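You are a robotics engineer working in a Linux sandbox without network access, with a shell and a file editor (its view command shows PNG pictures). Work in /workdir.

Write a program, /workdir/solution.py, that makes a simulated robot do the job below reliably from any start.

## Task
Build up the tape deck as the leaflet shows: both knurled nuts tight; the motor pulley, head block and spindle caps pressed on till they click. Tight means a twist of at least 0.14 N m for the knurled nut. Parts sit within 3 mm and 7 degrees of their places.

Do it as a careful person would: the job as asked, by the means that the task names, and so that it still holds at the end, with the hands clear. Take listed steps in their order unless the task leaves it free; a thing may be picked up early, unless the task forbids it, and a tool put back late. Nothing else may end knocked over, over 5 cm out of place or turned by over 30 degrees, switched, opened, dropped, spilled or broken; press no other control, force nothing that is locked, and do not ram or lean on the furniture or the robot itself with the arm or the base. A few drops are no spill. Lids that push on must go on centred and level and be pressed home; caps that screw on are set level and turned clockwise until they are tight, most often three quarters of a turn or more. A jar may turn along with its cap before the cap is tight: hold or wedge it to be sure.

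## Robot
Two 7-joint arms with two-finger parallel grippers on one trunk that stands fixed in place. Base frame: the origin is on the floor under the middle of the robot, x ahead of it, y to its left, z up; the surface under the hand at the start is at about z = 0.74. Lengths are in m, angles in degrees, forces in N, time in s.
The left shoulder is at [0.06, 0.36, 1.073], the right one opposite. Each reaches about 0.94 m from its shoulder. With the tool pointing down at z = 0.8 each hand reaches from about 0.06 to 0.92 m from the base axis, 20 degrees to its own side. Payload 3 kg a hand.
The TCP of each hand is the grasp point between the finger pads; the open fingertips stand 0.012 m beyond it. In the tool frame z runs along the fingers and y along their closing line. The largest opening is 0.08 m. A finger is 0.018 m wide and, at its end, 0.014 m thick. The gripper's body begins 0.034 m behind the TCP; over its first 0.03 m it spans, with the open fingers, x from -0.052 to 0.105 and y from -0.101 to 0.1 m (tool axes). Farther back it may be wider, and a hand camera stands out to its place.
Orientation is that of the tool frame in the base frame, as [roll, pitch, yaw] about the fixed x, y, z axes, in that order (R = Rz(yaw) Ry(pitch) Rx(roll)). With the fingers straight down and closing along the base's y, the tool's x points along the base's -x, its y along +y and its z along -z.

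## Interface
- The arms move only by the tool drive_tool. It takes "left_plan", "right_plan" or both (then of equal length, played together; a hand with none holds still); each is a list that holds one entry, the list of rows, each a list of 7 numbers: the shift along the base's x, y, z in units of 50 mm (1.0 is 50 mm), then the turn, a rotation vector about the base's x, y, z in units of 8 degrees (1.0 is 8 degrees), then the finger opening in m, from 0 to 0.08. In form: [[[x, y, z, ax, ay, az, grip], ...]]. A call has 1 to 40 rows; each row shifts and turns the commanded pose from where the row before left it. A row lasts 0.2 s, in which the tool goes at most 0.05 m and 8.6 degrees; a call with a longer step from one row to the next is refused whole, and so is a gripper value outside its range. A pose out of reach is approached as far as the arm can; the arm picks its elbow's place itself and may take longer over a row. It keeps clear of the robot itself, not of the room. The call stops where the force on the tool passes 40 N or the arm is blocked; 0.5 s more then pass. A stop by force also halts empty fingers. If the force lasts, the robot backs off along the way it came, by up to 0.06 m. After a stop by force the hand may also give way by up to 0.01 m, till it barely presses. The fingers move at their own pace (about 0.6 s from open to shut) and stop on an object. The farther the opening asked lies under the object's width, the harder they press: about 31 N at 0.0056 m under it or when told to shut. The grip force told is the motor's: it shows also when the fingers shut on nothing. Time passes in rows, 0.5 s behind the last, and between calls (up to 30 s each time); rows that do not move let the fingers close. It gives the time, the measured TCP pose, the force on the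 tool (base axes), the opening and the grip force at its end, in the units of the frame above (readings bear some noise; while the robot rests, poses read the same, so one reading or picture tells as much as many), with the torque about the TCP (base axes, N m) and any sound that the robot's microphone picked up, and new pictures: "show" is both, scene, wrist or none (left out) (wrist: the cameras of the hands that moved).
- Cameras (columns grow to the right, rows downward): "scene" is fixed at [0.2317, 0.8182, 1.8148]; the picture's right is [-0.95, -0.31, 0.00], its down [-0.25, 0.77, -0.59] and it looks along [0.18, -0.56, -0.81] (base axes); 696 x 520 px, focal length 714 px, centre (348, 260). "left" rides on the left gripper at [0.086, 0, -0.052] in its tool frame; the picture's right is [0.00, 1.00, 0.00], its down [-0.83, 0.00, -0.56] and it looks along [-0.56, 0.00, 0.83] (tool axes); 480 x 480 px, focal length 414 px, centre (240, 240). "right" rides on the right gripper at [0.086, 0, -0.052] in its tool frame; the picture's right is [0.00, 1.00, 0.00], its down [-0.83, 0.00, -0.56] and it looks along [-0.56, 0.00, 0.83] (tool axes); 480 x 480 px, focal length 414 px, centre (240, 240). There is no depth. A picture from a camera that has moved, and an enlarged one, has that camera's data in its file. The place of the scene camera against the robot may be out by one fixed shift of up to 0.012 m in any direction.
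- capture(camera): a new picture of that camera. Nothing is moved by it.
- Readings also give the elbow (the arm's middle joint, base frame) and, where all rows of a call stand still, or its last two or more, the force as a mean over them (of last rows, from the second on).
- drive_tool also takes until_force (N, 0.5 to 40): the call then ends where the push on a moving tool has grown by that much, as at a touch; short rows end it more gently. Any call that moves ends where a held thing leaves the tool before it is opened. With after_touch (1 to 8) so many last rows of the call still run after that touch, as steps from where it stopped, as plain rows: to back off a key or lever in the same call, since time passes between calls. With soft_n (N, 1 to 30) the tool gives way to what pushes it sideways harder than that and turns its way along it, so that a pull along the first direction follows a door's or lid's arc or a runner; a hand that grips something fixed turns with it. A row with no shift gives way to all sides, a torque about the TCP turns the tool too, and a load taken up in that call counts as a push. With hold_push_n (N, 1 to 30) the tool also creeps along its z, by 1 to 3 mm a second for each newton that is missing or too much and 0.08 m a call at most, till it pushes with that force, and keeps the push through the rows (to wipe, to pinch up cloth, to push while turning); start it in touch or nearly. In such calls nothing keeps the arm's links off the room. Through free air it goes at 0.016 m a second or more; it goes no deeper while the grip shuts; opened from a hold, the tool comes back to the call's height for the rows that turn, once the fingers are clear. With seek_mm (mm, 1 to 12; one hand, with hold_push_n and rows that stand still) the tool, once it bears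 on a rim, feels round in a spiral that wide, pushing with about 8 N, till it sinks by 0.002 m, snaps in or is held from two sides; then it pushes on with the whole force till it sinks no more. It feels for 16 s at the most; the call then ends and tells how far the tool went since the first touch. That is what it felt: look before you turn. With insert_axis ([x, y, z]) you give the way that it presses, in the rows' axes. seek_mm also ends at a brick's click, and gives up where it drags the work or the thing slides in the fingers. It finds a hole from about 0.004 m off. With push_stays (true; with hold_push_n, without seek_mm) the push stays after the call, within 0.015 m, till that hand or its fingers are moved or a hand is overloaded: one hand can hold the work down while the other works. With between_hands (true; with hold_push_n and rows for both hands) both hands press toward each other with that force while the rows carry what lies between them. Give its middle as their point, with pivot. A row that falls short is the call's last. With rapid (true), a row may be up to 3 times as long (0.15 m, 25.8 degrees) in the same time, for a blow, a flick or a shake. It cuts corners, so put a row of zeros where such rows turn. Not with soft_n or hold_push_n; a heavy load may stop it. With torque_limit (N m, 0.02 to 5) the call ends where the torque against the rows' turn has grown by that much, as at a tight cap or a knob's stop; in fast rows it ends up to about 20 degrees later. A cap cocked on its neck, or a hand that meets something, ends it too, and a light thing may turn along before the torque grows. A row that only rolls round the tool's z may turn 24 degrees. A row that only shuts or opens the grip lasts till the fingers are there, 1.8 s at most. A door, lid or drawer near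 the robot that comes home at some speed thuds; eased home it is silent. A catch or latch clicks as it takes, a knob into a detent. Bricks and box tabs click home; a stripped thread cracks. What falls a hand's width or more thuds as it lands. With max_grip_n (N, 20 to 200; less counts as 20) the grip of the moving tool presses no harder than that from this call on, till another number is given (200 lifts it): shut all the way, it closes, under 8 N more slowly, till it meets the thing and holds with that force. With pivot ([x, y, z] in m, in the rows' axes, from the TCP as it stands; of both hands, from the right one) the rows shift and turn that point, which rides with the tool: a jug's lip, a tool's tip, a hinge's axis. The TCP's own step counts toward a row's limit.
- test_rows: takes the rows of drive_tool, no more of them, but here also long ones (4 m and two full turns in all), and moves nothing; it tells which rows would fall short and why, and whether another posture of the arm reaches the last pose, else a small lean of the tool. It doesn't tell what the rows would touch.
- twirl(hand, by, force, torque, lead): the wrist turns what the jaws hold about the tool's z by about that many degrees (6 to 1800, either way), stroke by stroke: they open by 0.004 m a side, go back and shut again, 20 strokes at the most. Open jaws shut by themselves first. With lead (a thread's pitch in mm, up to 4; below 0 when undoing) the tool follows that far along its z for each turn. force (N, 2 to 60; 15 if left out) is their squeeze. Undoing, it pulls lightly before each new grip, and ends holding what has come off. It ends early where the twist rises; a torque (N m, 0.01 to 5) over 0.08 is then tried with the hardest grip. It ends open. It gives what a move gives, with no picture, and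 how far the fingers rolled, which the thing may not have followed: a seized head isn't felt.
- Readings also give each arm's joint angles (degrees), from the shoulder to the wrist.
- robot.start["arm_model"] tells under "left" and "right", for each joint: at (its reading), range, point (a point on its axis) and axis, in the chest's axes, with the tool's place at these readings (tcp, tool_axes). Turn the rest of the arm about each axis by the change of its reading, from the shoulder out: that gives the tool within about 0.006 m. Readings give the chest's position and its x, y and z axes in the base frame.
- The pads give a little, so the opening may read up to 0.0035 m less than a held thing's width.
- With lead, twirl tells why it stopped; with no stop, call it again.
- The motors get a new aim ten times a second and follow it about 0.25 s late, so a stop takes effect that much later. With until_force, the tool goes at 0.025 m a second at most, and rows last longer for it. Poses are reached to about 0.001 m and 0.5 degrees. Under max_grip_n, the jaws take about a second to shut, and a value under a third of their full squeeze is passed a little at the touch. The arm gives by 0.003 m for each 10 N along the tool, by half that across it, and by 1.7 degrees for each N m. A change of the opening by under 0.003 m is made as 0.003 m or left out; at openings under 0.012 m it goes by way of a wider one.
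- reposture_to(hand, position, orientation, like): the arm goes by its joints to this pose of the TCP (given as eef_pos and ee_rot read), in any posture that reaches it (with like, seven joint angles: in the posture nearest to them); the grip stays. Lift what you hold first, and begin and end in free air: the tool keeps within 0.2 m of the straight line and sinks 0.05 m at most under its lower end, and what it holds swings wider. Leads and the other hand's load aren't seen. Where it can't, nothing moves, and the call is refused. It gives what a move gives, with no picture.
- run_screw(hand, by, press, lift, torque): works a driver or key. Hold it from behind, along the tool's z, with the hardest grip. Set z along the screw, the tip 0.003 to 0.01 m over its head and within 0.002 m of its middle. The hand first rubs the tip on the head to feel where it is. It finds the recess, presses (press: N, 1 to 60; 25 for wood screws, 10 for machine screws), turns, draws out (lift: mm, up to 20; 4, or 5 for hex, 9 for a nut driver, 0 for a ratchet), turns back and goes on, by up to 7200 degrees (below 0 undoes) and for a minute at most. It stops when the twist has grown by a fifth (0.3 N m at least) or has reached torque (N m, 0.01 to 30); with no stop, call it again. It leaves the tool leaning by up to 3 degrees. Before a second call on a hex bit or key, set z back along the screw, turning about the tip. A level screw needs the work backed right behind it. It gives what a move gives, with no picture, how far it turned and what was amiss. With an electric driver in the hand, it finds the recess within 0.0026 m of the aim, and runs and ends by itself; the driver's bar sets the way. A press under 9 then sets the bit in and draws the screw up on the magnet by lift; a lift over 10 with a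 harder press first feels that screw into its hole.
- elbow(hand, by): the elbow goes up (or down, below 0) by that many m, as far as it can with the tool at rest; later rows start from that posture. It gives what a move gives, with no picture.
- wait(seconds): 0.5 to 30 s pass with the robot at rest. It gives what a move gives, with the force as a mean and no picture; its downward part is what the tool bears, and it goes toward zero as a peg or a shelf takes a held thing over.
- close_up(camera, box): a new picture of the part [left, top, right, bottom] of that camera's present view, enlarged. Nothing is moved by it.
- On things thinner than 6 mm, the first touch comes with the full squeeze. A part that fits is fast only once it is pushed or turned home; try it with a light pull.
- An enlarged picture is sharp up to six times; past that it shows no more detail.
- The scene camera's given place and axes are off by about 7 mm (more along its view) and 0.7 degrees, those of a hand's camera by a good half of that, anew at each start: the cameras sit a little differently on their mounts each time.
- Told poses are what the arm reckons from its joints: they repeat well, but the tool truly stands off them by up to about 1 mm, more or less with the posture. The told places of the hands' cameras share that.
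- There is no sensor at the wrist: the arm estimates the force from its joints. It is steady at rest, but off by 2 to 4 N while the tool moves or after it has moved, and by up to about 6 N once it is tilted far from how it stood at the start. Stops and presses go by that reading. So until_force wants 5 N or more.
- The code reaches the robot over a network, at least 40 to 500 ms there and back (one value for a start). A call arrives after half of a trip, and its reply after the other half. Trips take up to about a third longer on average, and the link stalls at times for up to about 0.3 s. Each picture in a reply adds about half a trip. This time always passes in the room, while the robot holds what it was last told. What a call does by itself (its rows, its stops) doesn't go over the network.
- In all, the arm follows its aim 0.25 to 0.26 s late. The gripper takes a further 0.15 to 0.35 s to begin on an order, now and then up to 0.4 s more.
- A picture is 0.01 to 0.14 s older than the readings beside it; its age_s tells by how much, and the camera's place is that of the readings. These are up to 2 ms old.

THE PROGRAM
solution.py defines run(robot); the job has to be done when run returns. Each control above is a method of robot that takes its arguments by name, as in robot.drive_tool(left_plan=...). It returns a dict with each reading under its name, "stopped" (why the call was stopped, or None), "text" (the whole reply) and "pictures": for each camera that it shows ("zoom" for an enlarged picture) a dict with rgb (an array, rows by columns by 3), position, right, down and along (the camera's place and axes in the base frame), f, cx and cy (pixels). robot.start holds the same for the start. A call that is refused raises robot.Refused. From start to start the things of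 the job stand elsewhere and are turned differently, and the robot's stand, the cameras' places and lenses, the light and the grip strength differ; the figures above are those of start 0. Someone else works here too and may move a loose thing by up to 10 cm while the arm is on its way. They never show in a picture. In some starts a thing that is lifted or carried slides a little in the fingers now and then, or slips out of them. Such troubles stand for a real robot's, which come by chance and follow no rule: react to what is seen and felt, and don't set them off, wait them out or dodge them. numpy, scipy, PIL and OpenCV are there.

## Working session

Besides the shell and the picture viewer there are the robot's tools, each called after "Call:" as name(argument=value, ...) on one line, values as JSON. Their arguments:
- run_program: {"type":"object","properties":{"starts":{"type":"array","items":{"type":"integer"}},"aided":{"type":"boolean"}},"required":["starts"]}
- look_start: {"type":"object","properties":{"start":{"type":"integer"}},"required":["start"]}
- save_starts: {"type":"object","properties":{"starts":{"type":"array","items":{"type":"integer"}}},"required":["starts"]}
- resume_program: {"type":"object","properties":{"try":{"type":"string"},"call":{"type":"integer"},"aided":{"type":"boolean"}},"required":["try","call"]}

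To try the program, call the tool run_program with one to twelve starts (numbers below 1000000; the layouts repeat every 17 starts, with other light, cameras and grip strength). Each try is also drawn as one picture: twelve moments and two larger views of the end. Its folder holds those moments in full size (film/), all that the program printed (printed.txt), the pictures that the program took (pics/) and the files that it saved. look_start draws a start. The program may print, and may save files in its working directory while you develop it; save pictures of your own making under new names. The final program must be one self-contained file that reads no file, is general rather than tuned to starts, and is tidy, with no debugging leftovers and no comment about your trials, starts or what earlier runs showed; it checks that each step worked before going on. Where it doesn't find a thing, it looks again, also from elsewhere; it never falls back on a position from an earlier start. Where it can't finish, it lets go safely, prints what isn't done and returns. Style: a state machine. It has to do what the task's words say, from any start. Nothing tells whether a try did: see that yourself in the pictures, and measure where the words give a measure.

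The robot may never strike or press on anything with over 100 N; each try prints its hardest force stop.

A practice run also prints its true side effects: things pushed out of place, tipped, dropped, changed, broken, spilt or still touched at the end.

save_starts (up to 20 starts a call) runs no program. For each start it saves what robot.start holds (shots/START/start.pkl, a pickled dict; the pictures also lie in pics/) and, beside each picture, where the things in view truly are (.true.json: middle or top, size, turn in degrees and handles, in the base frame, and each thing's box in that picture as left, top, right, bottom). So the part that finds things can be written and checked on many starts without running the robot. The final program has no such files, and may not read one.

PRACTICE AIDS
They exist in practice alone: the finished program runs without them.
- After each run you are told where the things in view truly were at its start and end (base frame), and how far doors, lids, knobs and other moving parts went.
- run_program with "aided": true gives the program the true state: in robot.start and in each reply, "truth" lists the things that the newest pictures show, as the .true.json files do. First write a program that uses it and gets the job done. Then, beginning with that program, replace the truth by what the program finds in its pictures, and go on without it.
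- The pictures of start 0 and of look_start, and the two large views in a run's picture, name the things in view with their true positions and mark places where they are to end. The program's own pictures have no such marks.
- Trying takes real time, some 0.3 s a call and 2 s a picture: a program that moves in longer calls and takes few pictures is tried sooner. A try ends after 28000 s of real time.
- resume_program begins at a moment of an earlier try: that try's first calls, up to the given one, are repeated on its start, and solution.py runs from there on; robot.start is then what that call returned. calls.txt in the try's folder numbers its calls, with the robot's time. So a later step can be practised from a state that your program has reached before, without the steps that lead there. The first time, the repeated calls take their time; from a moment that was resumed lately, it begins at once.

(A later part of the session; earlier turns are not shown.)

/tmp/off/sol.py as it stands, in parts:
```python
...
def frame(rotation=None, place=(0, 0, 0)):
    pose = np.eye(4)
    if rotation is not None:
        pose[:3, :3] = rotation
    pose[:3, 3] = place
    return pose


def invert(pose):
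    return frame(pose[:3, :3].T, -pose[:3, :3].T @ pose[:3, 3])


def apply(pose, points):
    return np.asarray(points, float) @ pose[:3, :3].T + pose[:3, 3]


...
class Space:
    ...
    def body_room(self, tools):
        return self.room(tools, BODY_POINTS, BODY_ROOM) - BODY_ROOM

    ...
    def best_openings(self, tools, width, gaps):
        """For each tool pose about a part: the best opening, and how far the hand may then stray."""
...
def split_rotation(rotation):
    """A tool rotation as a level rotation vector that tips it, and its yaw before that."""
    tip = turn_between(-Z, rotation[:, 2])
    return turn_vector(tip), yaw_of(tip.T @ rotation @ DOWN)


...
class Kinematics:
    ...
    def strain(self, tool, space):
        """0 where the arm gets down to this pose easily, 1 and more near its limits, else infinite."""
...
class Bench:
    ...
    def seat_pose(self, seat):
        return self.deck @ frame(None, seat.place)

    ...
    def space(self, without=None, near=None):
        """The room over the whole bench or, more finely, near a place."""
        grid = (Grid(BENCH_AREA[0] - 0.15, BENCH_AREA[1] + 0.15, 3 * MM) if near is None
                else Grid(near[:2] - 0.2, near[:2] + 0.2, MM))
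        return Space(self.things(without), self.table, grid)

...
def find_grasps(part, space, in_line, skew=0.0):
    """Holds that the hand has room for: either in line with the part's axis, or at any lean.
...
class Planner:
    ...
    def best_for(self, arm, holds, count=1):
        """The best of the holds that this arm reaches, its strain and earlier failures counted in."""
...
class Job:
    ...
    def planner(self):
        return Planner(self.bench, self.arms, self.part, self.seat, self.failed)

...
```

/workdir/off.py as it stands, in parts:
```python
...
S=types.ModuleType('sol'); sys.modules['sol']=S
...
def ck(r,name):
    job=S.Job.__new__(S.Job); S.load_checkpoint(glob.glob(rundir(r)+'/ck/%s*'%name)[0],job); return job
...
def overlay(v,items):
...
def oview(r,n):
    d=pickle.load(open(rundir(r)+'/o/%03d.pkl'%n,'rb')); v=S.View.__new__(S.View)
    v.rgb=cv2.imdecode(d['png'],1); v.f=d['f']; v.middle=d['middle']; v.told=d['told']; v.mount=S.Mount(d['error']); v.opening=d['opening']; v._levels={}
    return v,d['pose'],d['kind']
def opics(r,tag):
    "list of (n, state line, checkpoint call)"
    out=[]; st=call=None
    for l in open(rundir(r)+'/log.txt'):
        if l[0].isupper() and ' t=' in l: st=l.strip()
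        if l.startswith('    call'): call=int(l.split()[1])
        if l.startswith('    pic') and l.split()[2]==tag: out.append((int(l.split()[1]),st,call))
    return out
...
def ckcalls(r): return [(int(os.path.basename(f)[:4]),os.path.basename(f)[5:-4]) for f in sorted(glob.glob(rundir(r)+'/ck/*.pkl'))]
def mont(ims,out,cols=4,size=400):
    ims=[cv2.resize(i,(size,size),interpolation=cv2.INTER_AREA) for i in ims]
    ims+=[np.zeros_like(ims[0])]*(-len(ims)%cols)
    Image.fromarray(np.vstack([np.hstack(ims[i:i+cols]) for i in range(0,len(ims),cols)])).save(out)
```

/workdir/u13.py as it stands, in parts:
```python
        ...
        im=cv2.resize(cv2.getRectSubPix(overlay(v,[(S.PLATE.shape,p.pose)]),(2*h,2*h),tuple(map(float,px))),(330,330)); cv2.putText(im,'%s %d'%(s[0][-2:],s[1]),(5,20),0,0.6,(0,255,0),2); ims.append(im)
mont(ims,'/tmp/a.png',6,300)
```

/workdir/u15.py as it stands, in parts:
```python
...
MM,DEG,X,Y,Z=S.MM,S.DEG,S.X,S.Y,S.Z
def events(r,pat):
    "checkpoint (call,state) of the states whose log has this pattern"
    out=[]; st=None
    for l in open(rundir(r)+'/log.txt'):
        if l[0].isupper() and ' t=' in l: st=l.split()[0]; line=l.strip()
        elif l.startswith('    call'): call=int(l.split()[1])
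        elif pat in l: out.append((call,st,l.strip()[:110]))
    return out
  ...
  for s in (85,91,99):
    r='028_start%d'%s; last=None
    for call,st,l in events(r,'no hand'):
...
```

```bash
cd /workdir && for s in 95 97; do echo "== $s"; grep -v "^    " runs/028_start$s/log.txt | grep -B6 "met something" | grep -E "grasp|reply|met some|fine" | cut -c1-230 | head -48; done
```

```text
== 95
  fine [484.165 -67.964 794.014] [ 0.551 -0.578 -0.603] low 36.38
  grasp right lean -35 yaw 133.6 w 0.0098 0.0238 held [-25.987   0.      4.262] v 12.68
  reply right stopped in row 3 (right hand): the force on the tool changed by as much as was asked; the commanded pose now lies on the row's line, as far along as t None [488.92  -72.877 835.576] 0.0238
TROUBLE the fingers met something beside the flywheel
  fine [484.232 -67.651 793.37 ] [ 0.558 -0.571 -0.602] low 35.75
  grasp right lean 55 yaw -45.65 w 0.0098 0.0238 held [25.351  0.    14.758] v 12.57
  reply right stopped in row 3 (right hand): the force on the tool changed by as much as was asked; the commanded pose now lies on the row's line, as far along as t None [490.302 -73.463 836.31 ] 0.0238
TROUBLE the fingers met something beside the flywheel
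  fine [483.411 -67.    794.76 ] [ 0.553 -0.579 -0.6  ] low 37.18
  grasp right lean -35 yaw 133.7 w 0.0098 0.0238 held [-25.989   0.      4.324] v 11.19
  reply right stopped in row 3 (right hand): the force on the tool changed by as much as was asked; the commanded pose now lies on the row's line, as far along as t None [488.38  -71.937 835.473] 0.024
TROUBLE the fingers met something beside the flywheel
  fine [483.46  -66.649 793.566] [ 0.573 -0.557 -0.602] low 35.95
  grasp right lean 55 yaw -44.19 w 0.0098 0.0238 held [25.35  0.   14.76] v 11.07
  reply right stopped in row 3 (right hand): the force on the tool changed by as much as was asked; the commanded pose now lies on the row's line, as far along as t None [490.75  -73.124 835.889] 0.0238
TROUBLE the fingers met something beside the flywheel
  fine [482.878 -66.273 795.168] [ 0.573 -0.561 -0.598] low 37.64
  grasp right lean -35 yaw 135.7 w 0.0098 0.0238 held [-25.988   0.      4.313] v 9.689
  reply right stopped in row 3 (right hand): the force on the tool changed by as much as was asked; the commanded pose now lies on the row's line, as far along as t None [487.678 -71.247 835.884] 0.0237
TROUBLE the fingers met something beside the flywheel
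  fine [429.611 -64.999 790.3  ] [-0.564 -0.424 -0.709] low 38.25
  grasp right lean 0 yaw 36.91 w 0.0344 0.0484 held [-3.873  0.     1.095] v 8.055
  reply right stopped in row 11 (right hand): the force on the tool changed by as much as was asked; the commanded pose now lies on the row's line, as far along as  None [432.093 -62.778 802.455] 0.048
TROUBLE the fingers met something beside the idler wheel
  fine [429.367 -64.176 790.215] [-0.564 -0.425 -0.708] low 38.17
  grasp right lean 10 yaw -143 w 0.0344 0.0484 held [2.043 0.    3.559] v 7.322
  reply right stopped in row 7 (right hand): the force on the tool changed by as much as was asked; the commanded pose now lies on the row's line, as far along as t None [433.442 -62.501 821.683] 0.0481
TROUBLE the fingers met something beside the idler wheel
  fine [430.885 -65.193 790.392] [-0.563 -0.424 -0.709] low 38.34
  grasp right lean 20 yaw 36.89 w 0.0344 0.0484 held [-2.296  0.     0.002] v 7.401
  reply right stopped in row 11 (right hand): the force on the tool changed by as much as was asked; the commanded pose now lies on the row's line, as far along as  None [433.647 -61.376 805.106] 0.048
TROUBLE the fingers met something beside the idler wheel
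== 97
  grasp right lean 50 yaw -59.53 w 0.0098 0.0238 held [28.686 -0.    16.383] v 11.85
  reply right stopped in row 4 (right hand): the force on the tool changed by as much as was asked; the commanded pose now lies on the row's line, as far along as t None [543.419  18.313 796.184] 0.0234
TROUBLE the fingers met something beside the flywheel
  fine [537.538  30.619 759.614] [ 0.326 -0.74  -0.588] low 2.109
  grasp right lean -20 yaw 113.8 w 0.0098 0.0238 held [-33.822   0.     -0.753] v 10.9
  reply right stopped in row 4 (right hand): the force on the tool changed by as much as was asked; the commanded pose now lies on the row's line, as far along as t None [542.97   19.295 796.998] 0.0234
TROUBLE the fingers met something beside the flywheel
  grasp right lean 45 yaw -66.22 w 0.0098 0.0238 held [25.762  0.    10.616] v 10.19
  reply right stopped in row 3 (right hand): the force on the tool changed by as much as was asked; the commanded pose now lies on the row's line, as far along as t None [540.702  25.051 800.094] 0.0235
TROUBLE the fingers met something beside the flywheel
  fine [537.509  30.815 759.519] [ 0.327 -0.739 -0.589] low 2.02
  grasp right lean -20 yaw 113.8 w 0.0098 0.0238 held [-33.816   0.     -0.772] v 9.395
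  reply right stopped in row 3 (right hand): the force on the tool changed by as much as was asked; the commanded pose now lies on the row's line, as far along as t None [544.069  18.167 795.731] 0.0235
TROUBLE the fingers met something beside the flywheel
  grasp right lean 45 yaw -65.95 w 0.0098 0.0238 held [25.759 -0.    10.636] v 8.696
  reply right stopped in row 3 (right hand): the force on the tool changed by as much as was asked; the commanded pose now lies on the row's line, as far along as t None [541.361  24.083 799.621] 0.0236
TROUBLE the fingers met something beside the flywheel
  fine [537.639  30.908 759.709] [ 0.328 -0.739 -0.589] low 2.21
  grasp left lean 20 yaw -66.02 w 0.0098 0.0238 held [33.827 -0.    -0.737] v 8.591
  reply left stopped in row 4 (left hand): the force on the tool changed by as much as was asked; the commanded pose now lies on the row's line, as far along as th None [543.408  17.458 794.266] 0.0239
TROUBLE the fingers met something beside the flywheel
  fine [499.007  65.92  750.425] [ 0.329  0.944 -0.002] low 1.952
  grasp right lean -25 yaw 70.76 w 0.0156 0.0296 held [-9.509 -0.    13.953] v 13.05
  reply right stopped in row 7 (right hand): the force on the tool changed by as much as was asked; the commanded pose now lies on the row's line, as far along as t None [496.576  60.707 781.702] 0.0292
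TROUBLE the fingers met something beside the guide roller
  fine [498.843  66.034 750.377] [ 0.33   0.944 -0.001] low 1.904
  grasp left lean 50 yaw -109.3 w 0.0156 0.0296 held [ 1.811  0.    15.254] v 12.44
  reply left stopped in row 6 (left hand): the force on the tool changed by as much as was asked; the commanded pose now lies on the row's line, as far along as th None [497.42   61.131 784.653] 0.0292
TROUBLE the fingers met something beside the guide roller
  grasp right lean -20 yaw 70.81 w 0.0156 0.0296 held [-12.859   0.     13.113] v 11.58
  reply right stopped in row 8 (right hand): the force on the tool changed by as much as was asked; the commanded pose now lies on the row's line, as far along as t None [495.322  58.433 776.335] 0.0292
TROUBLE the fingers met something beside the guide roller
  fine [499.184  65.853 750.59 ] [ 0.329  0.944 -0.001] low 2.122
  grasp left lean 50 yaw -109.2 w 0.0156 0.0296 held [ 1.813  0.    15.252] v 10.94
  reply left stopped in row 8 (left hand): the force on the tool changed by as much as was asked; the commanded pose now lies on the row's line, as far along as th None [498.031  60.897 776.052] 0.0296
TROUBLE the fingers met something beside the guide roller
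  grasp right lean -20 yaw 70.81 w 0.0156 0.0296 held [-12.858  -0.     13.115] v 10.08
  reply right stopped in row 10 (right hand): the force on the tool changed by as much as was asked; the commanded pose now lies on the row's line, as far along as  None [495.625  58.352 768.162] 0.0301
TROUBLE the fingers met something beside the guide roller
  fine [499.036  66.045 750.289] [ 0.33   0.944 -0.001] low 1.824
  grasp left lean 50 yaw -109.3 w 0.0156 0.0296 held [ 1.816  0.    15.249] v 9.438
  reply left stopped in row 8 (left hand): the force on the tool changed by as much as was asked; the commanded pose now lies on the row's line, as far along as th None [497.891  61.4   775.44 ] 0.0292
TROUBLE the fingers met something beside the guide roller
  grasp right lean -25 yaw 70.79 w 0.0156 0.0296 held [-9.507  0.    13.958] v 13.06
  reply right stopped in row 11 (right hand): the force on the tool changed by as much as was asked; the commanded pose now lies on the row's line, as far along as  None [497.115  59.854 765.697] 0.0301
TROUBLE the fingers met something beside the guide roller
  fine [498.94   66.027 750.493] [ 0.329  0.944 -0.002] low 2.019
  grasp left lean 50 yaw -109.2 w 0.0156 0.0296 held [ 1.81   0.    15.254] v 12.44
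```

```bash
cd /workdir && cat > u17.py <<'EOF'
from u15 import *
def pics_after(r,call,tag):
    return [n for n,st,c in opics(r,tag) if c==call]
ims=[]
for s,pat,k in ((95,'beside the flywheel',0),(95,'beside the idler',0),(97,'beside the flywheel',0),(97,'beside the guide',0),(91,'take the knurled',0),(91,'take the guide',0),(99,'take the head',0),(99,'take the spindle',0)):
    r='028_start%d'%s; call,st,l=events(r,pat)[k]; job=ck(r,'%04d_%s'%(call,st)); p=job.part
    print(s,pat,call,'in deck',S.apply(S.invert(job.bench.deck),p.middle)*1e3,S.apply(S.frame(job.bench.deck[:3,:3].T),p.pose[:3,2]))
    ns=[n for n,stl,c in opics(r,'inspect') if c<call][-2:]
    for n in ns:
        v,pose,kind=oview(r,n); im=overlay(v,[(p.kind.shape,pose),(job.bench.assembly,job.bench.deck)]); cv2.putText(im,'%d %s'%(s,pat),(5,20),0,0.7,(0,255,0),2); ims.append(im)
mont(ims,'/tmp/a.png',4,420)
EOF
python u17.py
```

```text
95 beside the flywheel 480 in deck [ -4.159 -64.771  53.186] [ 0.12  -0.789 -0.602]
95 beside the idler 687 in deck [-46.882 -31.039  47.632] [-0.704 -0.024 -0.71 ]
97 beside the flywheel 394 in deck [ -79.899 -129.885   19.652] [ 0.546 -0.59  -0.595]
97 beside the guide 1819 in deck [-120.693 -102.703    7.775] [ 0.11   0.994 -0.002]
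91 take the knurled 867 in deck [-139.752  -64.894    9.472] [ 0.75   0.662 -0.019]
91 take the guide 1541 in deck [62.676  6.428 43.81 ] [ 0.993 -0.121  0.   ]
99 take the head 1465 in deck [-61.014 -42.444  79.021] [0.421 0.135 0.897]
99 take the spindle 2247 in deck [124.77  121.919   8.695] [ 0.345  0.545 -0.764]
```

View /tmp/a.png

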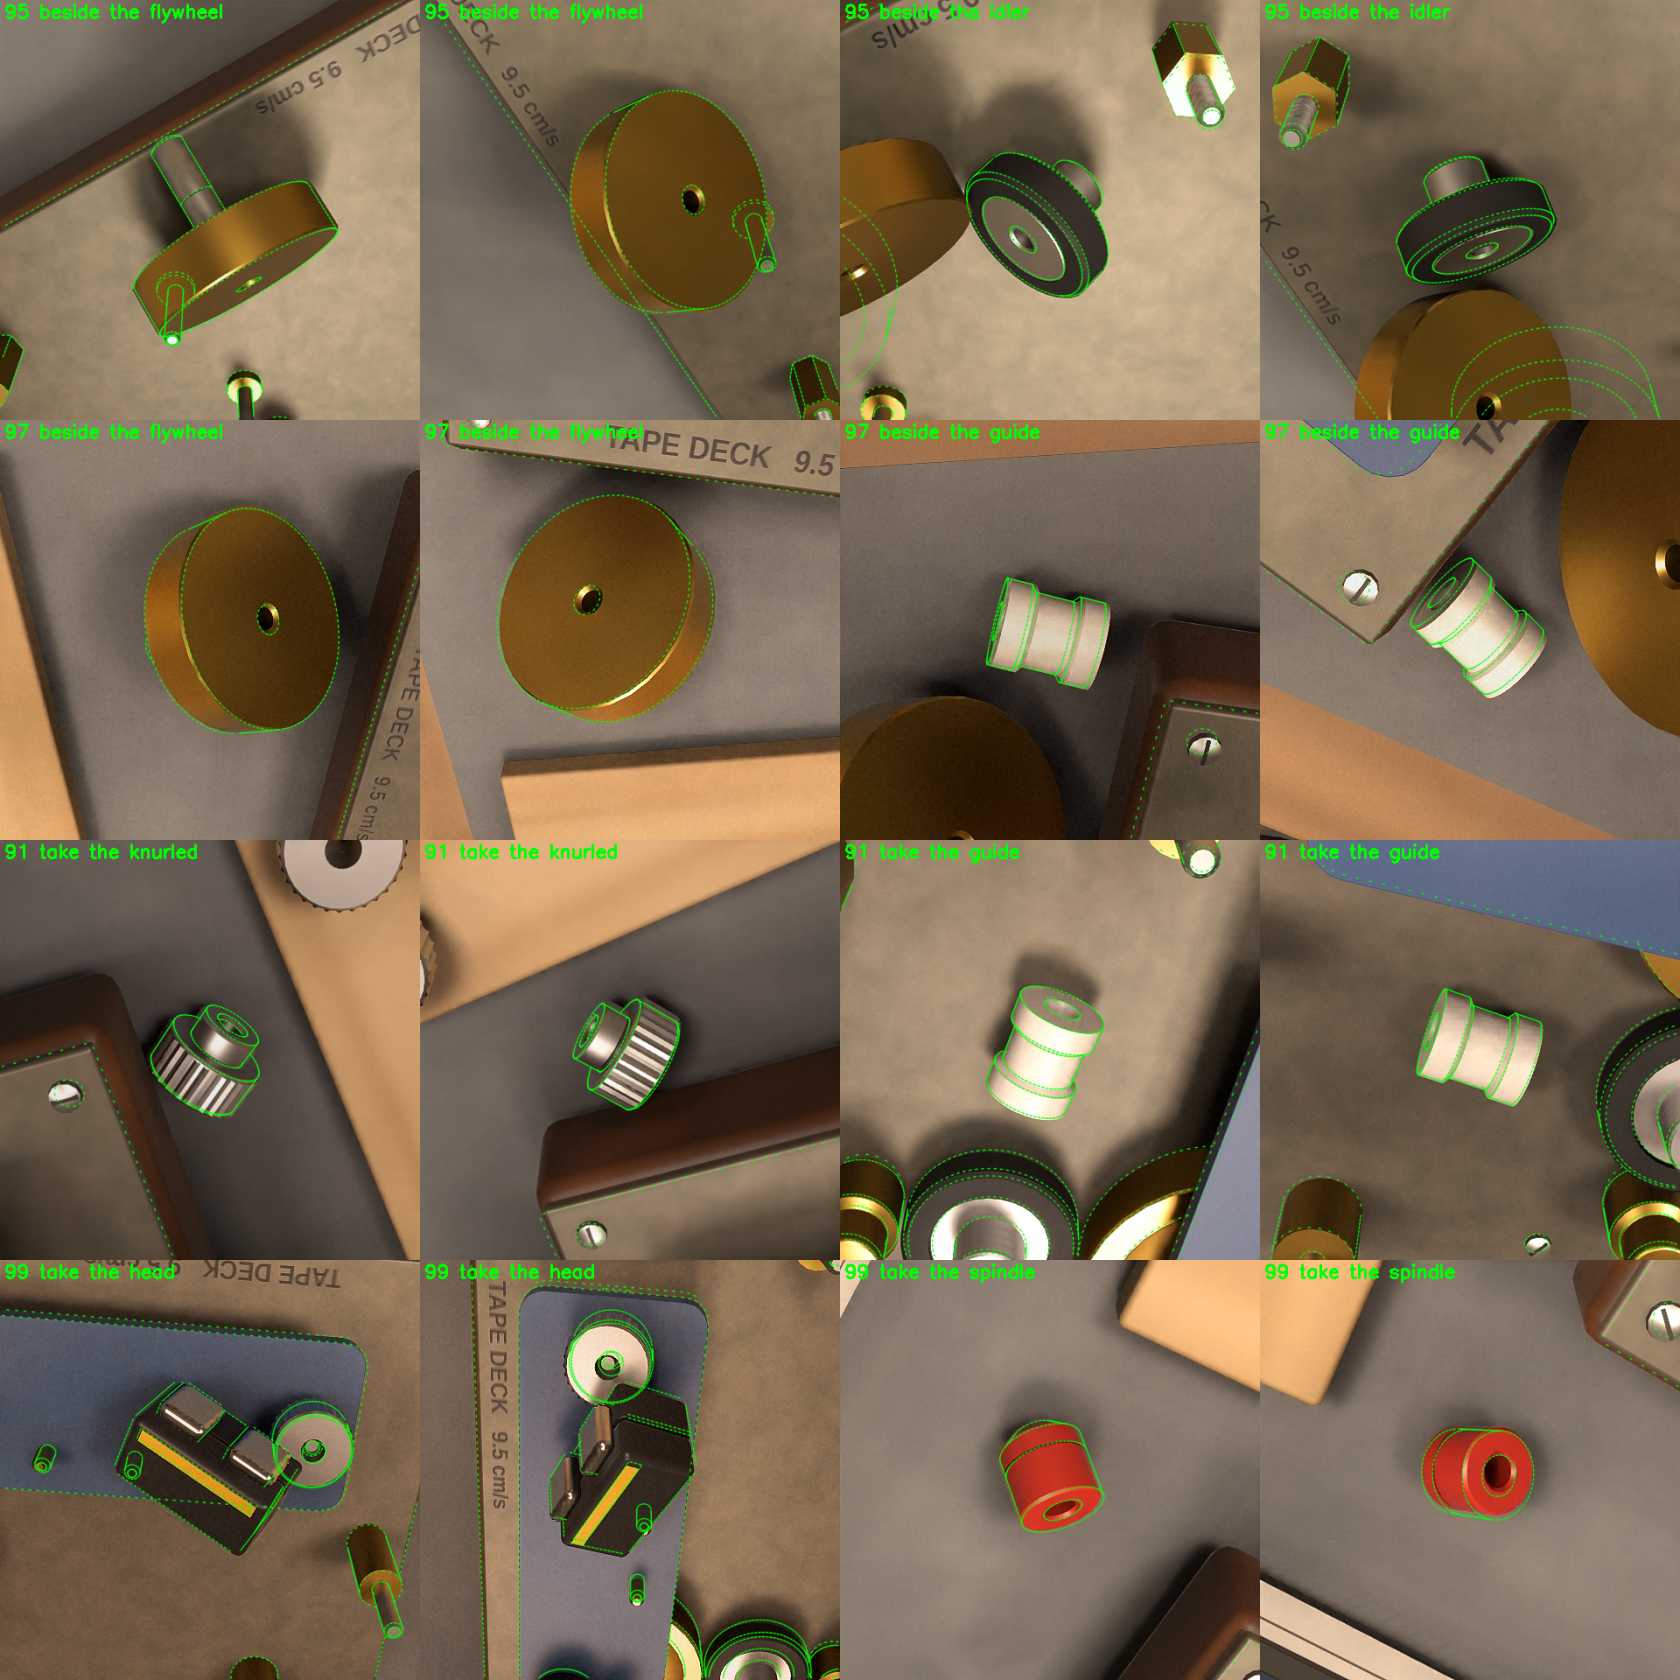

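```bash
cd /workdir && for x in "87 pinch" "97 spindle" "93 guide" "87 guide" "99 reel" "95 flywheel"; do set -- $x; echo "== $x"; grep -v "^    " runs/028_start$1/log.txt | awk -v k="DROP $2" 'index($0,k)==1{f=1} f' | grep -E "^DROP|TRUTH|closer|TROUBLE|^PICK|stock" | python -c "
import sys,re
k='$2'; n=0
for l in sys.stdin:
    if 'stock' in l: l='  stock '+' '.join(re.findall(r'\(%s[^()]*\)'%k,l)[:4])+'\n'
    if l.startswith('DROP') and k not in l: break
    print(l[:260],end='' if len(l)<260 else '\n'); n+=1
    if n>13: break
"; done
```

```text
== 87 pinch
DROP pinch roller at [0.567 0.255 0.871] in deck [126.155 -10.708 129.655]
TROUBLE dropped on purpose
  stock (pinch roller [0.55  0.266 0.75 ] 0 174 False)
  TRUTH pinch roller ((pinch roller ([0.549, 0.267, 0.749][69.0, 180])))
TROUBLE the pinch roller is not where it was seen
  stock (pinch roller [0.551 0.266 0.749] 0 162 False)
  TRUTH pinch roller ((pinch roller ([0.549, 0.267, 0.749][69.0, 180])))
TROUBLE the pinch roller is not where it was seen
  stock (pinch roller [0.55  0.267 0.749] 0 176 False)
  TRUTH pinch roller ((pinch roller ([0.549, 0.267, 0.749][69.0, 180])))
TROUBLE the pinch roller is not where it was seen
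  stock (pinch roller [0.55  0.266 0.75 ] 0 174 False)
  TRUTH pinch roller ((pinch roller ([0.549, 0.267, 0.749][69.0, 180])))
TROUBLE the pinch roller is not where it was seen
== 97 spindle
DROP spindle cap at [0.562 0.159 0.873] in deck [-80.286   1.79  131.78 ]
TROUBLE dropped on purpose
  stock (spindle cap [ 0.639 -0.243  0.747] 88 140 False) (spindle cap [0.549 0.094 0.812] 0 177 False)
  TRUTH spindle cap ((spindle cap ([0.551, 0.094, 0.811][179.0, 0] [0.641, -0.243, 0.747][-83.0, 87])))
TROUBLE the spindle cap is not where it was seen
  stock (spindle cap [ 0.64  -0.243  0.749] 88 138 False) (spindle cap [0.549 0.094 0.812] 0 172 False)
  TRUTH spindle cap ((spindle cap ([0.551, 0.094, 0.811][179.0, 0] [0.641, -0.243, 0.747][-83.0, 87])))
TROUBLE the spindle cap is not where it was seen
  stock (spindle cap [ 0.64  -0.242  0.749] 87 144 False) (spindle cap [0.55  0.094 0.812] 0 171 False)
  TRUTH spindle cap ((spindle cap ([0.551, 0.094, 0.811][179.0, 0] [0.641, -0.243, 0.747][-83.0, 87])))
TROUBLE the spindle cap is not where it was seen
  stock (spindle cap [ 0.639 -0.242  0.749] 154 74 False) (spindle cap [0.55  0.094 0.812] 0 170 False)
  TRUTH spindle cap ((spindle cap ([0.551, 0.094, 0.811][179.0, 0] [0.641, -0.243, 0.747][-83.0, 87])))
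TROUBLE the spindle cap is not where it was seen
== 93 guide
DROP guide roller at [0.709 0.073 0.871] in deck [-111.639   46.958  130.831]
TROUBLE dropped on purpose
  stock (guide roller [ 0.739 -0.167  0.761] 0 190 False) (guide roller [ 0.862 -0.38   0.75 ] 53 89 False) (guide roller [ 0.916 -0.387  0.752] 40 69 True)
  TRUTH guide roller ((guide roller ([0.713, 0.022, 0.751][50.0, 128] [0.739, -0.167, 0.759][-159.0, 0])))
  closer 2 ((0.849 0.9867)) ((guide  0 230) (guide  24 36) (knurle 30 35) (guide  23 35))
PICK t=2314 guide roller right [18 38 -3 89  2 51 -1]
  closer 2 ((0.2954 0.9902)) ((knurle 140 8) (guide  11 -1) (guide  11 -1) (guide  40 -2))
  closer 3 ((0.3073 0.7136)) ((knurle 143 -7) (idler  173 -11) (guide  63 -12) (guide  63 -12))
  closer 4 ((0.2919 0.9295)) ((knurle 115 2) (guide  36 0) (guide  36 0) (knurle 64 -2))
TROUBLE the guide roller is not where it was seen
  stock (guide roller [ 0.917 -0.387  0.752] 40 83 False) (guide roller [ 0.859 -0.378  0.753] 59 47 True) (guide roller [ 0.855 -0.387  0.754] 31 44 True)
  TRUTH guide roller ((guide roller ([0.703, 0.122, 0.812][-94.0, 0] [0.713, 0.022, 0.751][49.0, 128])))
  closer 2 ((0.1962 0.4348)) ((guide  36 -57))
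  closer 3 ((0.198 0.566)) ((guide  36 -50))
== 87 guide
DROP guide roller at [0.573 0.016 0.871] in deck [-113.114   -1.27   129.956]
TROUBLE dropped on purpose
  stock (guide roller [ 0.727 -0.202  0.761] 0 200 False) (guide roller [ 0.579 -0.009  0.752] 0 161 False) (guide roller [ 0.913 -0.38   0.753] 55 63 True) (guide roller [ 0.976 -0.388  0.751] 44 68 True)
  TRUTH guide roller ((guide roller ([0.579, -0.008, 0.749][-73.0, 0] [0.727, -0.201, 0.759][-4.0, 0])))
TROUBLE the guide roller is not where it was seen
  stock (guide roller [ 0.727 -0.202  0.76 ] 0 204 False) (guide roller [ 0.579 -0.009  0.752] 0 159 False)
  TRUTH guide roller ((guide roller ([0.579, -0.008, 0.749][-73.0, 0] [0.727, -0.201, 0.759][-4.0, 0])))
TROUBLE the guide roller is not where it was seen
  stock (guide roller [ 0.728 -0.203  0.759] 0 190 False) (guide roller [ 0.579 -0.01   0.752] 0 157 False) (guide roller [ 0.912 -0.383  0.752] 41 76 True) (guide roller [ 0.914 -0.399  0.754] 42 66 True)
  TRUTH guide roller ((guide roller ([0.579, -0.008, 0.749][-73.0, 0] [0.727, -0.201, 0.759][-4.0, 0])))
  closer 2 ((0.8274 0.9234)) ((guide  0 207) (knurle 8 74) (guide  24 43) (guide  24 41))
PICK t=2835 guide roller right [ 42  27  -8 110   5  42  -2]
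  closer 2 ((0.854 0.9978)) ((guide  0 234) (knurle 2 51) (guide  23 40) (guide  23 40))
PICK t=2906 guide roller right [ 12  19  17 122  -9  38 -52]
== 99 reel
DROP reel table at [0.575 0.163 0.888] in deck [-84.26   52.199 148.169]
TROUBLE dropped on purpose
  stock (reel table [ 0.385 -0.089  0.766] 0 377 False) (reel table [ 0.341 -0.229  0.774] 98 77 False) (reel table [0.554 0.092 0.794] 9 127 True)
  TRUTH reel table ((reel table ([0.385, -0.09, 0.763][-11.0, 0] [0.554, 0.093, 0.795][-111.0, 15])))
  closer 2 ((0.8434 0.9755)) ((reel t 0 396) (reel t 171 56) (reel t 20 31) (reel t 20 22))
PICK t=2493 reel table right [ 35  -2   5 151   0  30  29]
  closer 2 ((0.2613 0.8785)) ((reel t 91 -13) (reel t 91 -53) (reel t 91 -57) (reel t 91 -57))
  closer 3 ((0.09915 0.5871)) ((reel t 98 -110))
  closer 4 ((0.09833 0.495)) ((reel t 98 -117))
TROUBLE the reel table is not where it was seen
  stock (reel table [0.553 0.092 0.796] 14 262 False) (reel table [ 0.341 -0.23   0.777] 98 73 True)
  TRUTH reel table ((reel table ([0.554, 0.093, 0.795][-111.0, 15] [0.575, 0.164, 0.807][-25.0, 0])))
  closer 2 ((0.8522 0.9809)) ((reel t 14 403) (guide  4 37) (knurle 25 37) (reel t 21 36))
PICK t=2647 reel table left [ 14  14  13 124  -4  42 -57]
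== 95 flywheel
DROP flywheel at [ 0.491 -0.032  0.873] in deck [ 21.639 -39.049 132.151]
TROUBLE dropped on purpose
  stock 
  TRUTH flywheel ((brass flywheel ([0.484, -0.069, 0.793][24.0, 127])))
TROUBLE no flywheel is in sight
  stock (flywheel [ 0.483 -0.069  0.794] 126 183 False)
  TRUTH flywheel ((brass flywheel ([0.484, -0.069, 0.793][24.0, 127])))
  closer 2 ((0.7737 0.9997)) ((flywhe 127 260) (head b 177 -17) (head b 11 -26) (idler  84 -31))
PICK t=525 flywheel right [ 37   6  -2 134   0  38  29]
TROUBLE the fingers met something beside the flywheel
  closer 2 ((0.763 0.9978)) ((flywhe 126 257) (head b 86 38) (head b 94 33) (head b 82 25))
PICK t=546 flywheel right [ 27   7   6 133   0  39   0]
TROUBLE the fingers met something beside the flywheel
  closer 2 ((0.798 0.985)) ((flywhe 126 265) (flywhe 152 3) (flywhe 147 -5) (flywhe 146 -13))
```

```bash
cd /workdir && grep -v "^    " runs/028_start93/log.txt | awk 'index($0,"DROP head block")==1{f=1} f' | grep -E "^DROP|TRUTH|fine|TROUBLE|grasp|rest|  held" | cut -c1-200 | head -40; echo; grep -v "^    " runs/028_start89/log.txt | awk 'index($0,"DROP knurled")==1{f=1} f' | grep -E "^DROP|TRUTH|fine|TROUBLE|grasp|rest|  held" | cut -c1-200 | head -24
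```

```text
DROP head block at [0.611 0.169 0.871] in deck [-28.404 -61.879 130.336]
TROUBLE dropped on purpose
  TRUTH head block ((head block ([0.577, 0.264, 0.75][43.0, 0])))
  fine [574.74  266.081 750.51 ] [ 0.004 -0.002  1.   ] low -0.7589
  grasp left lean 3.06e-22 yaw -46.91 w 0.036 0.05 held [ 0.   0.  23.5] v 13.99
  grasped 0.035 36.3
  rest lean 0 yaw -90 [0.519 0.235 0.764] tilt 0.0001677
  fine [518.298 233.953 750.236] [ 0.004 -0.005  1.   ] low -1.075
  grasp left lean 3.057e-22 yaw -89.64 w 0.036 0.05 held [ 0.  -0.  20.5] v 14.59
  grasped 0.0354 35.9
  rest lean 0 yaw -90 [0.519 0.234 0.762] tilt 0.0002434
  fine [519.213 233.976 750.44 ] [ 0.003 -0.005  1.   ] low -0.8566
  grasp left lean 2.588e-21 yaw -90.14 w 0.036 0.05 held [ 0.   0.  20.5] v 14.59
  grasped 0.0354 36.1
  rest lean 0 yaw -60 [0.519 0.235 0.761] tilt 0.0002319
  fine [517.889 233.644 750.204] [ 0.001 -0.003  1.   ] low -1.059
  grasp left lean -3.695e-21 yaw -60.23 w 0.036 0.05 held [ 0.   0.  20.5] v 14.59
  grasped 0.0354 35.7
  rest lean 0 yaw -60 [0.504 0.235 0.761] tilt 6.957e-05
TROUBLE the head block is hard to stand up
  fine [503.252 233.975 750.284] [-0.    -0.008  1.   ] low -1.029
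  grasp left lean 5.163e-21 yaw -60.2 w 0.036 0.05 held [ 0.  -0.  17.5] v 14.59
  grasped 0.0354 36.2
  rest lean 0 yaw -60 [0.489 0.235 0.758] tilt 0.0003969
TROUBLE the head block is hard to stand up
  fine [488.482 234.044 750.131] [ 0.001 -0.009  1.   ] low -1.18
  grasp left lean 1.599e-20 yaw -61.44 w 0.036 0.05 held [ 0.   0.  17.5] v 14.6
  grasped 0.0354 36.1
  rest lean 0 yaw -90 [0.489 0.234 0.759] tilt 0.000464
TROUBLE the head block is hard to stand up
  fine [489.239 234.563 750.312] [ 0.002 -0.006  1.   ] low -0.9728
  grasp left lean -2.059e-22 yaw -90.51 w 0.036 0.05 held [ 0.   0.  17.5] v 14.6
  grasped 0.0354 36
  rest lean 0 yaw -90 [0.489 0.234 0.758] tilt 0.0002687
TROUBLE the head block is hard to stand up
  fine [488.505 233.932 750.359] [ 0.002 -0.005  1.   ] low -0.9215
  grasp left lean -2.46e-22 yaw -89.9 w 0.036 0.05 held [ 0.  -0.  17.5] v 14.6
  grasped 0.0354 36
  rest lean 0 yaw -60 [0.489 0.235 0.759] tilt 0.0002493
TROUBLE the head block is hard to stand up

DROP knurled nut at [0.46  0.038 0.871] in deck [-70.244 -20.63  129.691]
TROUBLE dropped on purpose
  TRUTH knurled nut ((knurled nut ([0.507, 0.117, 0.783][108.0, 180] [0.596, 0.297, 0.757][13.0, 0])))
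  fine [507.139 116.016 784.853] [-0.018  0.017 -1.   ] low 36.53
  grasp left lean 7.627e-23 yaw 180 w 0.018 0.032 held [5.5 0.  0. ] v 3.087
  grasped 0.0178 36.5
  rest lean 0 yaw -150 [0.519 0.301 0.764] tilt 180
  fine [524.067 304.712 760.128] [ 0.008  0.025 -1.   ] low 11.79
  grasp left lean 50 yaw 105 w 0.018 0.032 held [1.979 0.    3.322] v 6.441
  grasped 0.0177 37.3
  rest lean -22.5 yaw -150 [0.528 0.306 0.765] tilt 107.5
  fine [531.363 305.122 759.844] [-0.565 -0.641  0.52 ] low 9.907
  grasp left lean 35 yaw -131.4 w 0.018 0.032 held [ 3.817  0.    16.199] v 13.79
  grasped 0.0177 36.7
  rest lean -22.5 yaw -90 [0.523 0.306 0.766] tilt 1.189
TROUBLE the knurled nut is hard to stand up
  fine [522.415 304.814 759.839] [ 0.001 -0.001  1.   ] low 11.72
  grasp left lean 5.802e-07 yaw -45 w 0.018 0.032 held [ 0.  0. 14.] v 4.378
  grasped 0.0181 37.3
  held 0.8444 0.9297 [-0.117  0.159  0.048] [ 0.057 -0.004 -0.   ] at [-0.006  0.159 14.576] slid 0.8444 swung 0.8532 [-0.375  0.201] -0.1156
  grasped 0.0179 28.6
  fine [596.973 296.723 759.846] [0.002 0.003 1.   ] low 11.72
  grasp left lean -1.091e-06 yaw -30.11 w 0.018 0.032 held [-0.  0. 14.] v 4.34
  grasped 0.0181 37.1
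```

```bash
cd /workdir && cat > u16.py <<'EOF'
from u15 import *
r='028_start93'; c=events(r,'hard to stand')[0][0]; call=[x for x,n in ckcalls(r) if n=='PICK' and x<c][-1]
job=ck(r,'%04d_PICK'%call); b=job.bench
for q in b.loose:
    if not q.spare: print(q.kind.name,S.apply(S.invert(b.deck),q.middle)*1e3,int(q.worth*1e3),q.spare)
p=job.part; pl=job.planner(); near=b.space(without=p,near=p.middle)
g=S.find_grasps(p,near,True); print(len(g))
for a in job.arms:
  for h in pl.best_for(a,g,10):
    tool=b.seat_pose(job.seat)@S.invert(h.held); op,lee=pl.seat_space.best_openings([tool],h.width,np.array([5,3.5,2])*MM)
    print(a.hand,h.held[:3,3]*1e3,h.width,int(S.split_rotation(h.tool[:3,:3])[1]/DEG),int(S.split_rotation(tool[:3,:3])[1]/DEG),op,lee*1e3,pl.seat_space.body_room([tool])*1e3,a.joints.strain(tool,pl.space),len(a.dead_ends))
EOF
python u16.py
```

```text
reel table [ 11.172 307.342  24.439] 372 False
reel table [ 50.333 154.161  25.802] 356 False
guide roller [-112.581  161.631   20.027] 199 False
guide roller [-108.761  289.16    19.389] 191 False
spindle cap [176.906 213.21   16.873] 182 False
spindle cap [ 51.344 225.887  16.871] 179 False
head block [  54.469 -139.06    10.938] 175 False
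3
left [ 0.   0.  17.5] 0.036000000000000004 -60 98 [0.046] [4.75] [59.75] inf 0
left [ 0.  0. 19.] 0.036000000000000004 -60 98 [0.046] [4.75] [59.75] inf 0
left [ 0.   0.  20.5] 0.036000000000000004 -60 98 [0.046] [5.] [59.75] inf 0
```

```bash
cd /workdir && grep -h -B1 "slipped" runs/02[3-8]*/log.txt | grep reply | sed 's/stopped in row/R/' | awk '{print $NF, $0}' | cut -c1-170 | head -20; cat t26.py pl.sh
```

```text
0   reply left R 5 (left hand): the held thing left the tool; the commanded pose is now the measured one thud [759.327 310.691 869.91 ] 0
0   reply right R 9 (right hand): the held thing left the tool; the commanded pose is now the measured one thud [481.02  -78.968 870.121] 0
0   reply right R 6 (right hand): the held thing left the tool; the commanded pose is now the measured one None [ 563.377 -252.158  805.93 ] 0
0.0081   reply left R 19 (left hand): the held thing left the tool; the commanded pose is now the measured one None [465.34   51.803 871.333] 0.0081
0   reply left R 15 (left hand): the held thing left the tool; the commanded pose is now the measured one None [606.147 292.268 872.204] 0
0.0254   reply left R 19 (left hand): the held thing left the tool; the commanded pose is now the measured one None [589.186 197.88  871.008] 0.0254
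0   reply left R 5 (left hand): the held thing left the tool; the commanded pose is now the measured one None [607.178 181.706 870.726] 0
0   reply left R 6 (left hand): the held thing left the tool; the commanded pose is now the measured one None [522.747 398.384 814.536] 0
from dev import *
class R: pass
def setup(L):
    b=pickle.load(open(f'data/bench{L}.pkl','rb')); B=Bench(); B.deck=b['deck']; B.leaflet=b['leaflet']; B.boards=list(zip(BOARDS,b['boards']))
    K={k.name:k for k in (*SMALL_KINDS,PLATE)}
    B.loose=[Sighting(K[n],p,spare=s) for n,p,s in b['loose']]
    r=R(); r.start=pickle.load(open(f'shots/{L}/start.pkl','rb')); return B,[Arm(r,h) for h in HANDS]
def snap(p):
    if tilt_of(facing(p.kind,p.pose,Z))<7*DEG: p.pose=facing(p.kind,p.pose,Z); p.pose=frame(turn_between(p.pose[:3,2],Z)@p.pose[:3,:3],p.pose[:3,3])
def ground(B,p):
    low=apply(p.pose,p.kind.points)[:,2].min()
    g=min(B.grounds(p.middle,p.kind.radius),key=lambda g:abs(g-low))
    if abs(g-low)<4*MM: p.pose=shifted(p.pose,(g-low)*Z)
def lean(t): return int(round(np.arcsin(t[2,0])/DEG))
if __name__=='__main__':
  for L in map(int,sys.argv[1:]):
    B,arms=setup(L); out=[]; t0=time.time()
    for seat in SEATS:
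        part=[p for p in B.loose if p.kind is seat.kind and not p.spare][0]; txt=seat.kind.name[:3]
        for k in range(5):
            snap(part); ground(B,part); P=Planner(B,arms,part,seat,[])
            try: g=P.pick()
            except Setback as e: txt+='!!!NOPICK'; break
            held=g.held; f=P.fit(g)
            lee=B.space(without=part,near=part.middle).best_openings([g.tool],g.width,[(g.opening-g.width)/2])[1][0]
            if f:
                l2=P.seat_space.best_openings([f.tool],f.width,[(f.opening-f.width)/2])[1][0]
                txt+=' %s%s/%.0f/%.0f'%(g.arm.hand[0].upper(),'' if abs(lean(g.tool))<3 else lean(g.tool),lee*1e3,l2*1e3)+('w%d'%(g.width*1e3) if g.width!=part.kind.grips[0].width else ''); break
            r=P.rest(g); new=r.tool@held; t=part.kind.tilt(new[2,2])
            txt+=' [%d %s%d/%.0f>%d t%d]'%(part.tilt/DEG,g.arm.hand[0].upper(),lean(g.tool),lee*1e3,lean(r.tool),t/DEG)+'%s'%('' if (d:=apply(new,part.kind.points)[:,2].min()-P.space.height(apply(new,part.kind.middle)))<5e-4 else 'd%.0f'%(d*1e3))
            ax=new[:3,2]; goal=Z if t<part.kind.topple else (unit(ax*(1,1,0)) if t<125*DEG else -Z)
            Rn=turn_between(ax,goal)@new[:3,:3]; low=apply(new,part.kind.points)[:,2].min(); mid=apply(new,part.kind.middle)
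            part.pose=frame(Rn,mid-Rn@part.kind.middle); part.pose[2,3]+=low-apply(part.pose,part.kind.points)[:,2].min()
        B.loose.remove(part); B.assembly=B.assembly.joined(seat.kind.shape,seat.place); out.append(txt)
    print(L,', '.join(out),'t%d'%(time.time()-t0),flush=True)
export OMP_NUM_THREADS=1; python t26.py 0 1 2 3 4 5 6 7 8 > v/p1.txt 2>&1 & python t26.py 9 10 11 12 13 14 15 16 > v/p2.txt 2>&1; wait; cat v/p1.txt v/p2.txt | sed -E 's/[a-z]{3} [LR]\/7\/5(,|) //g'
```

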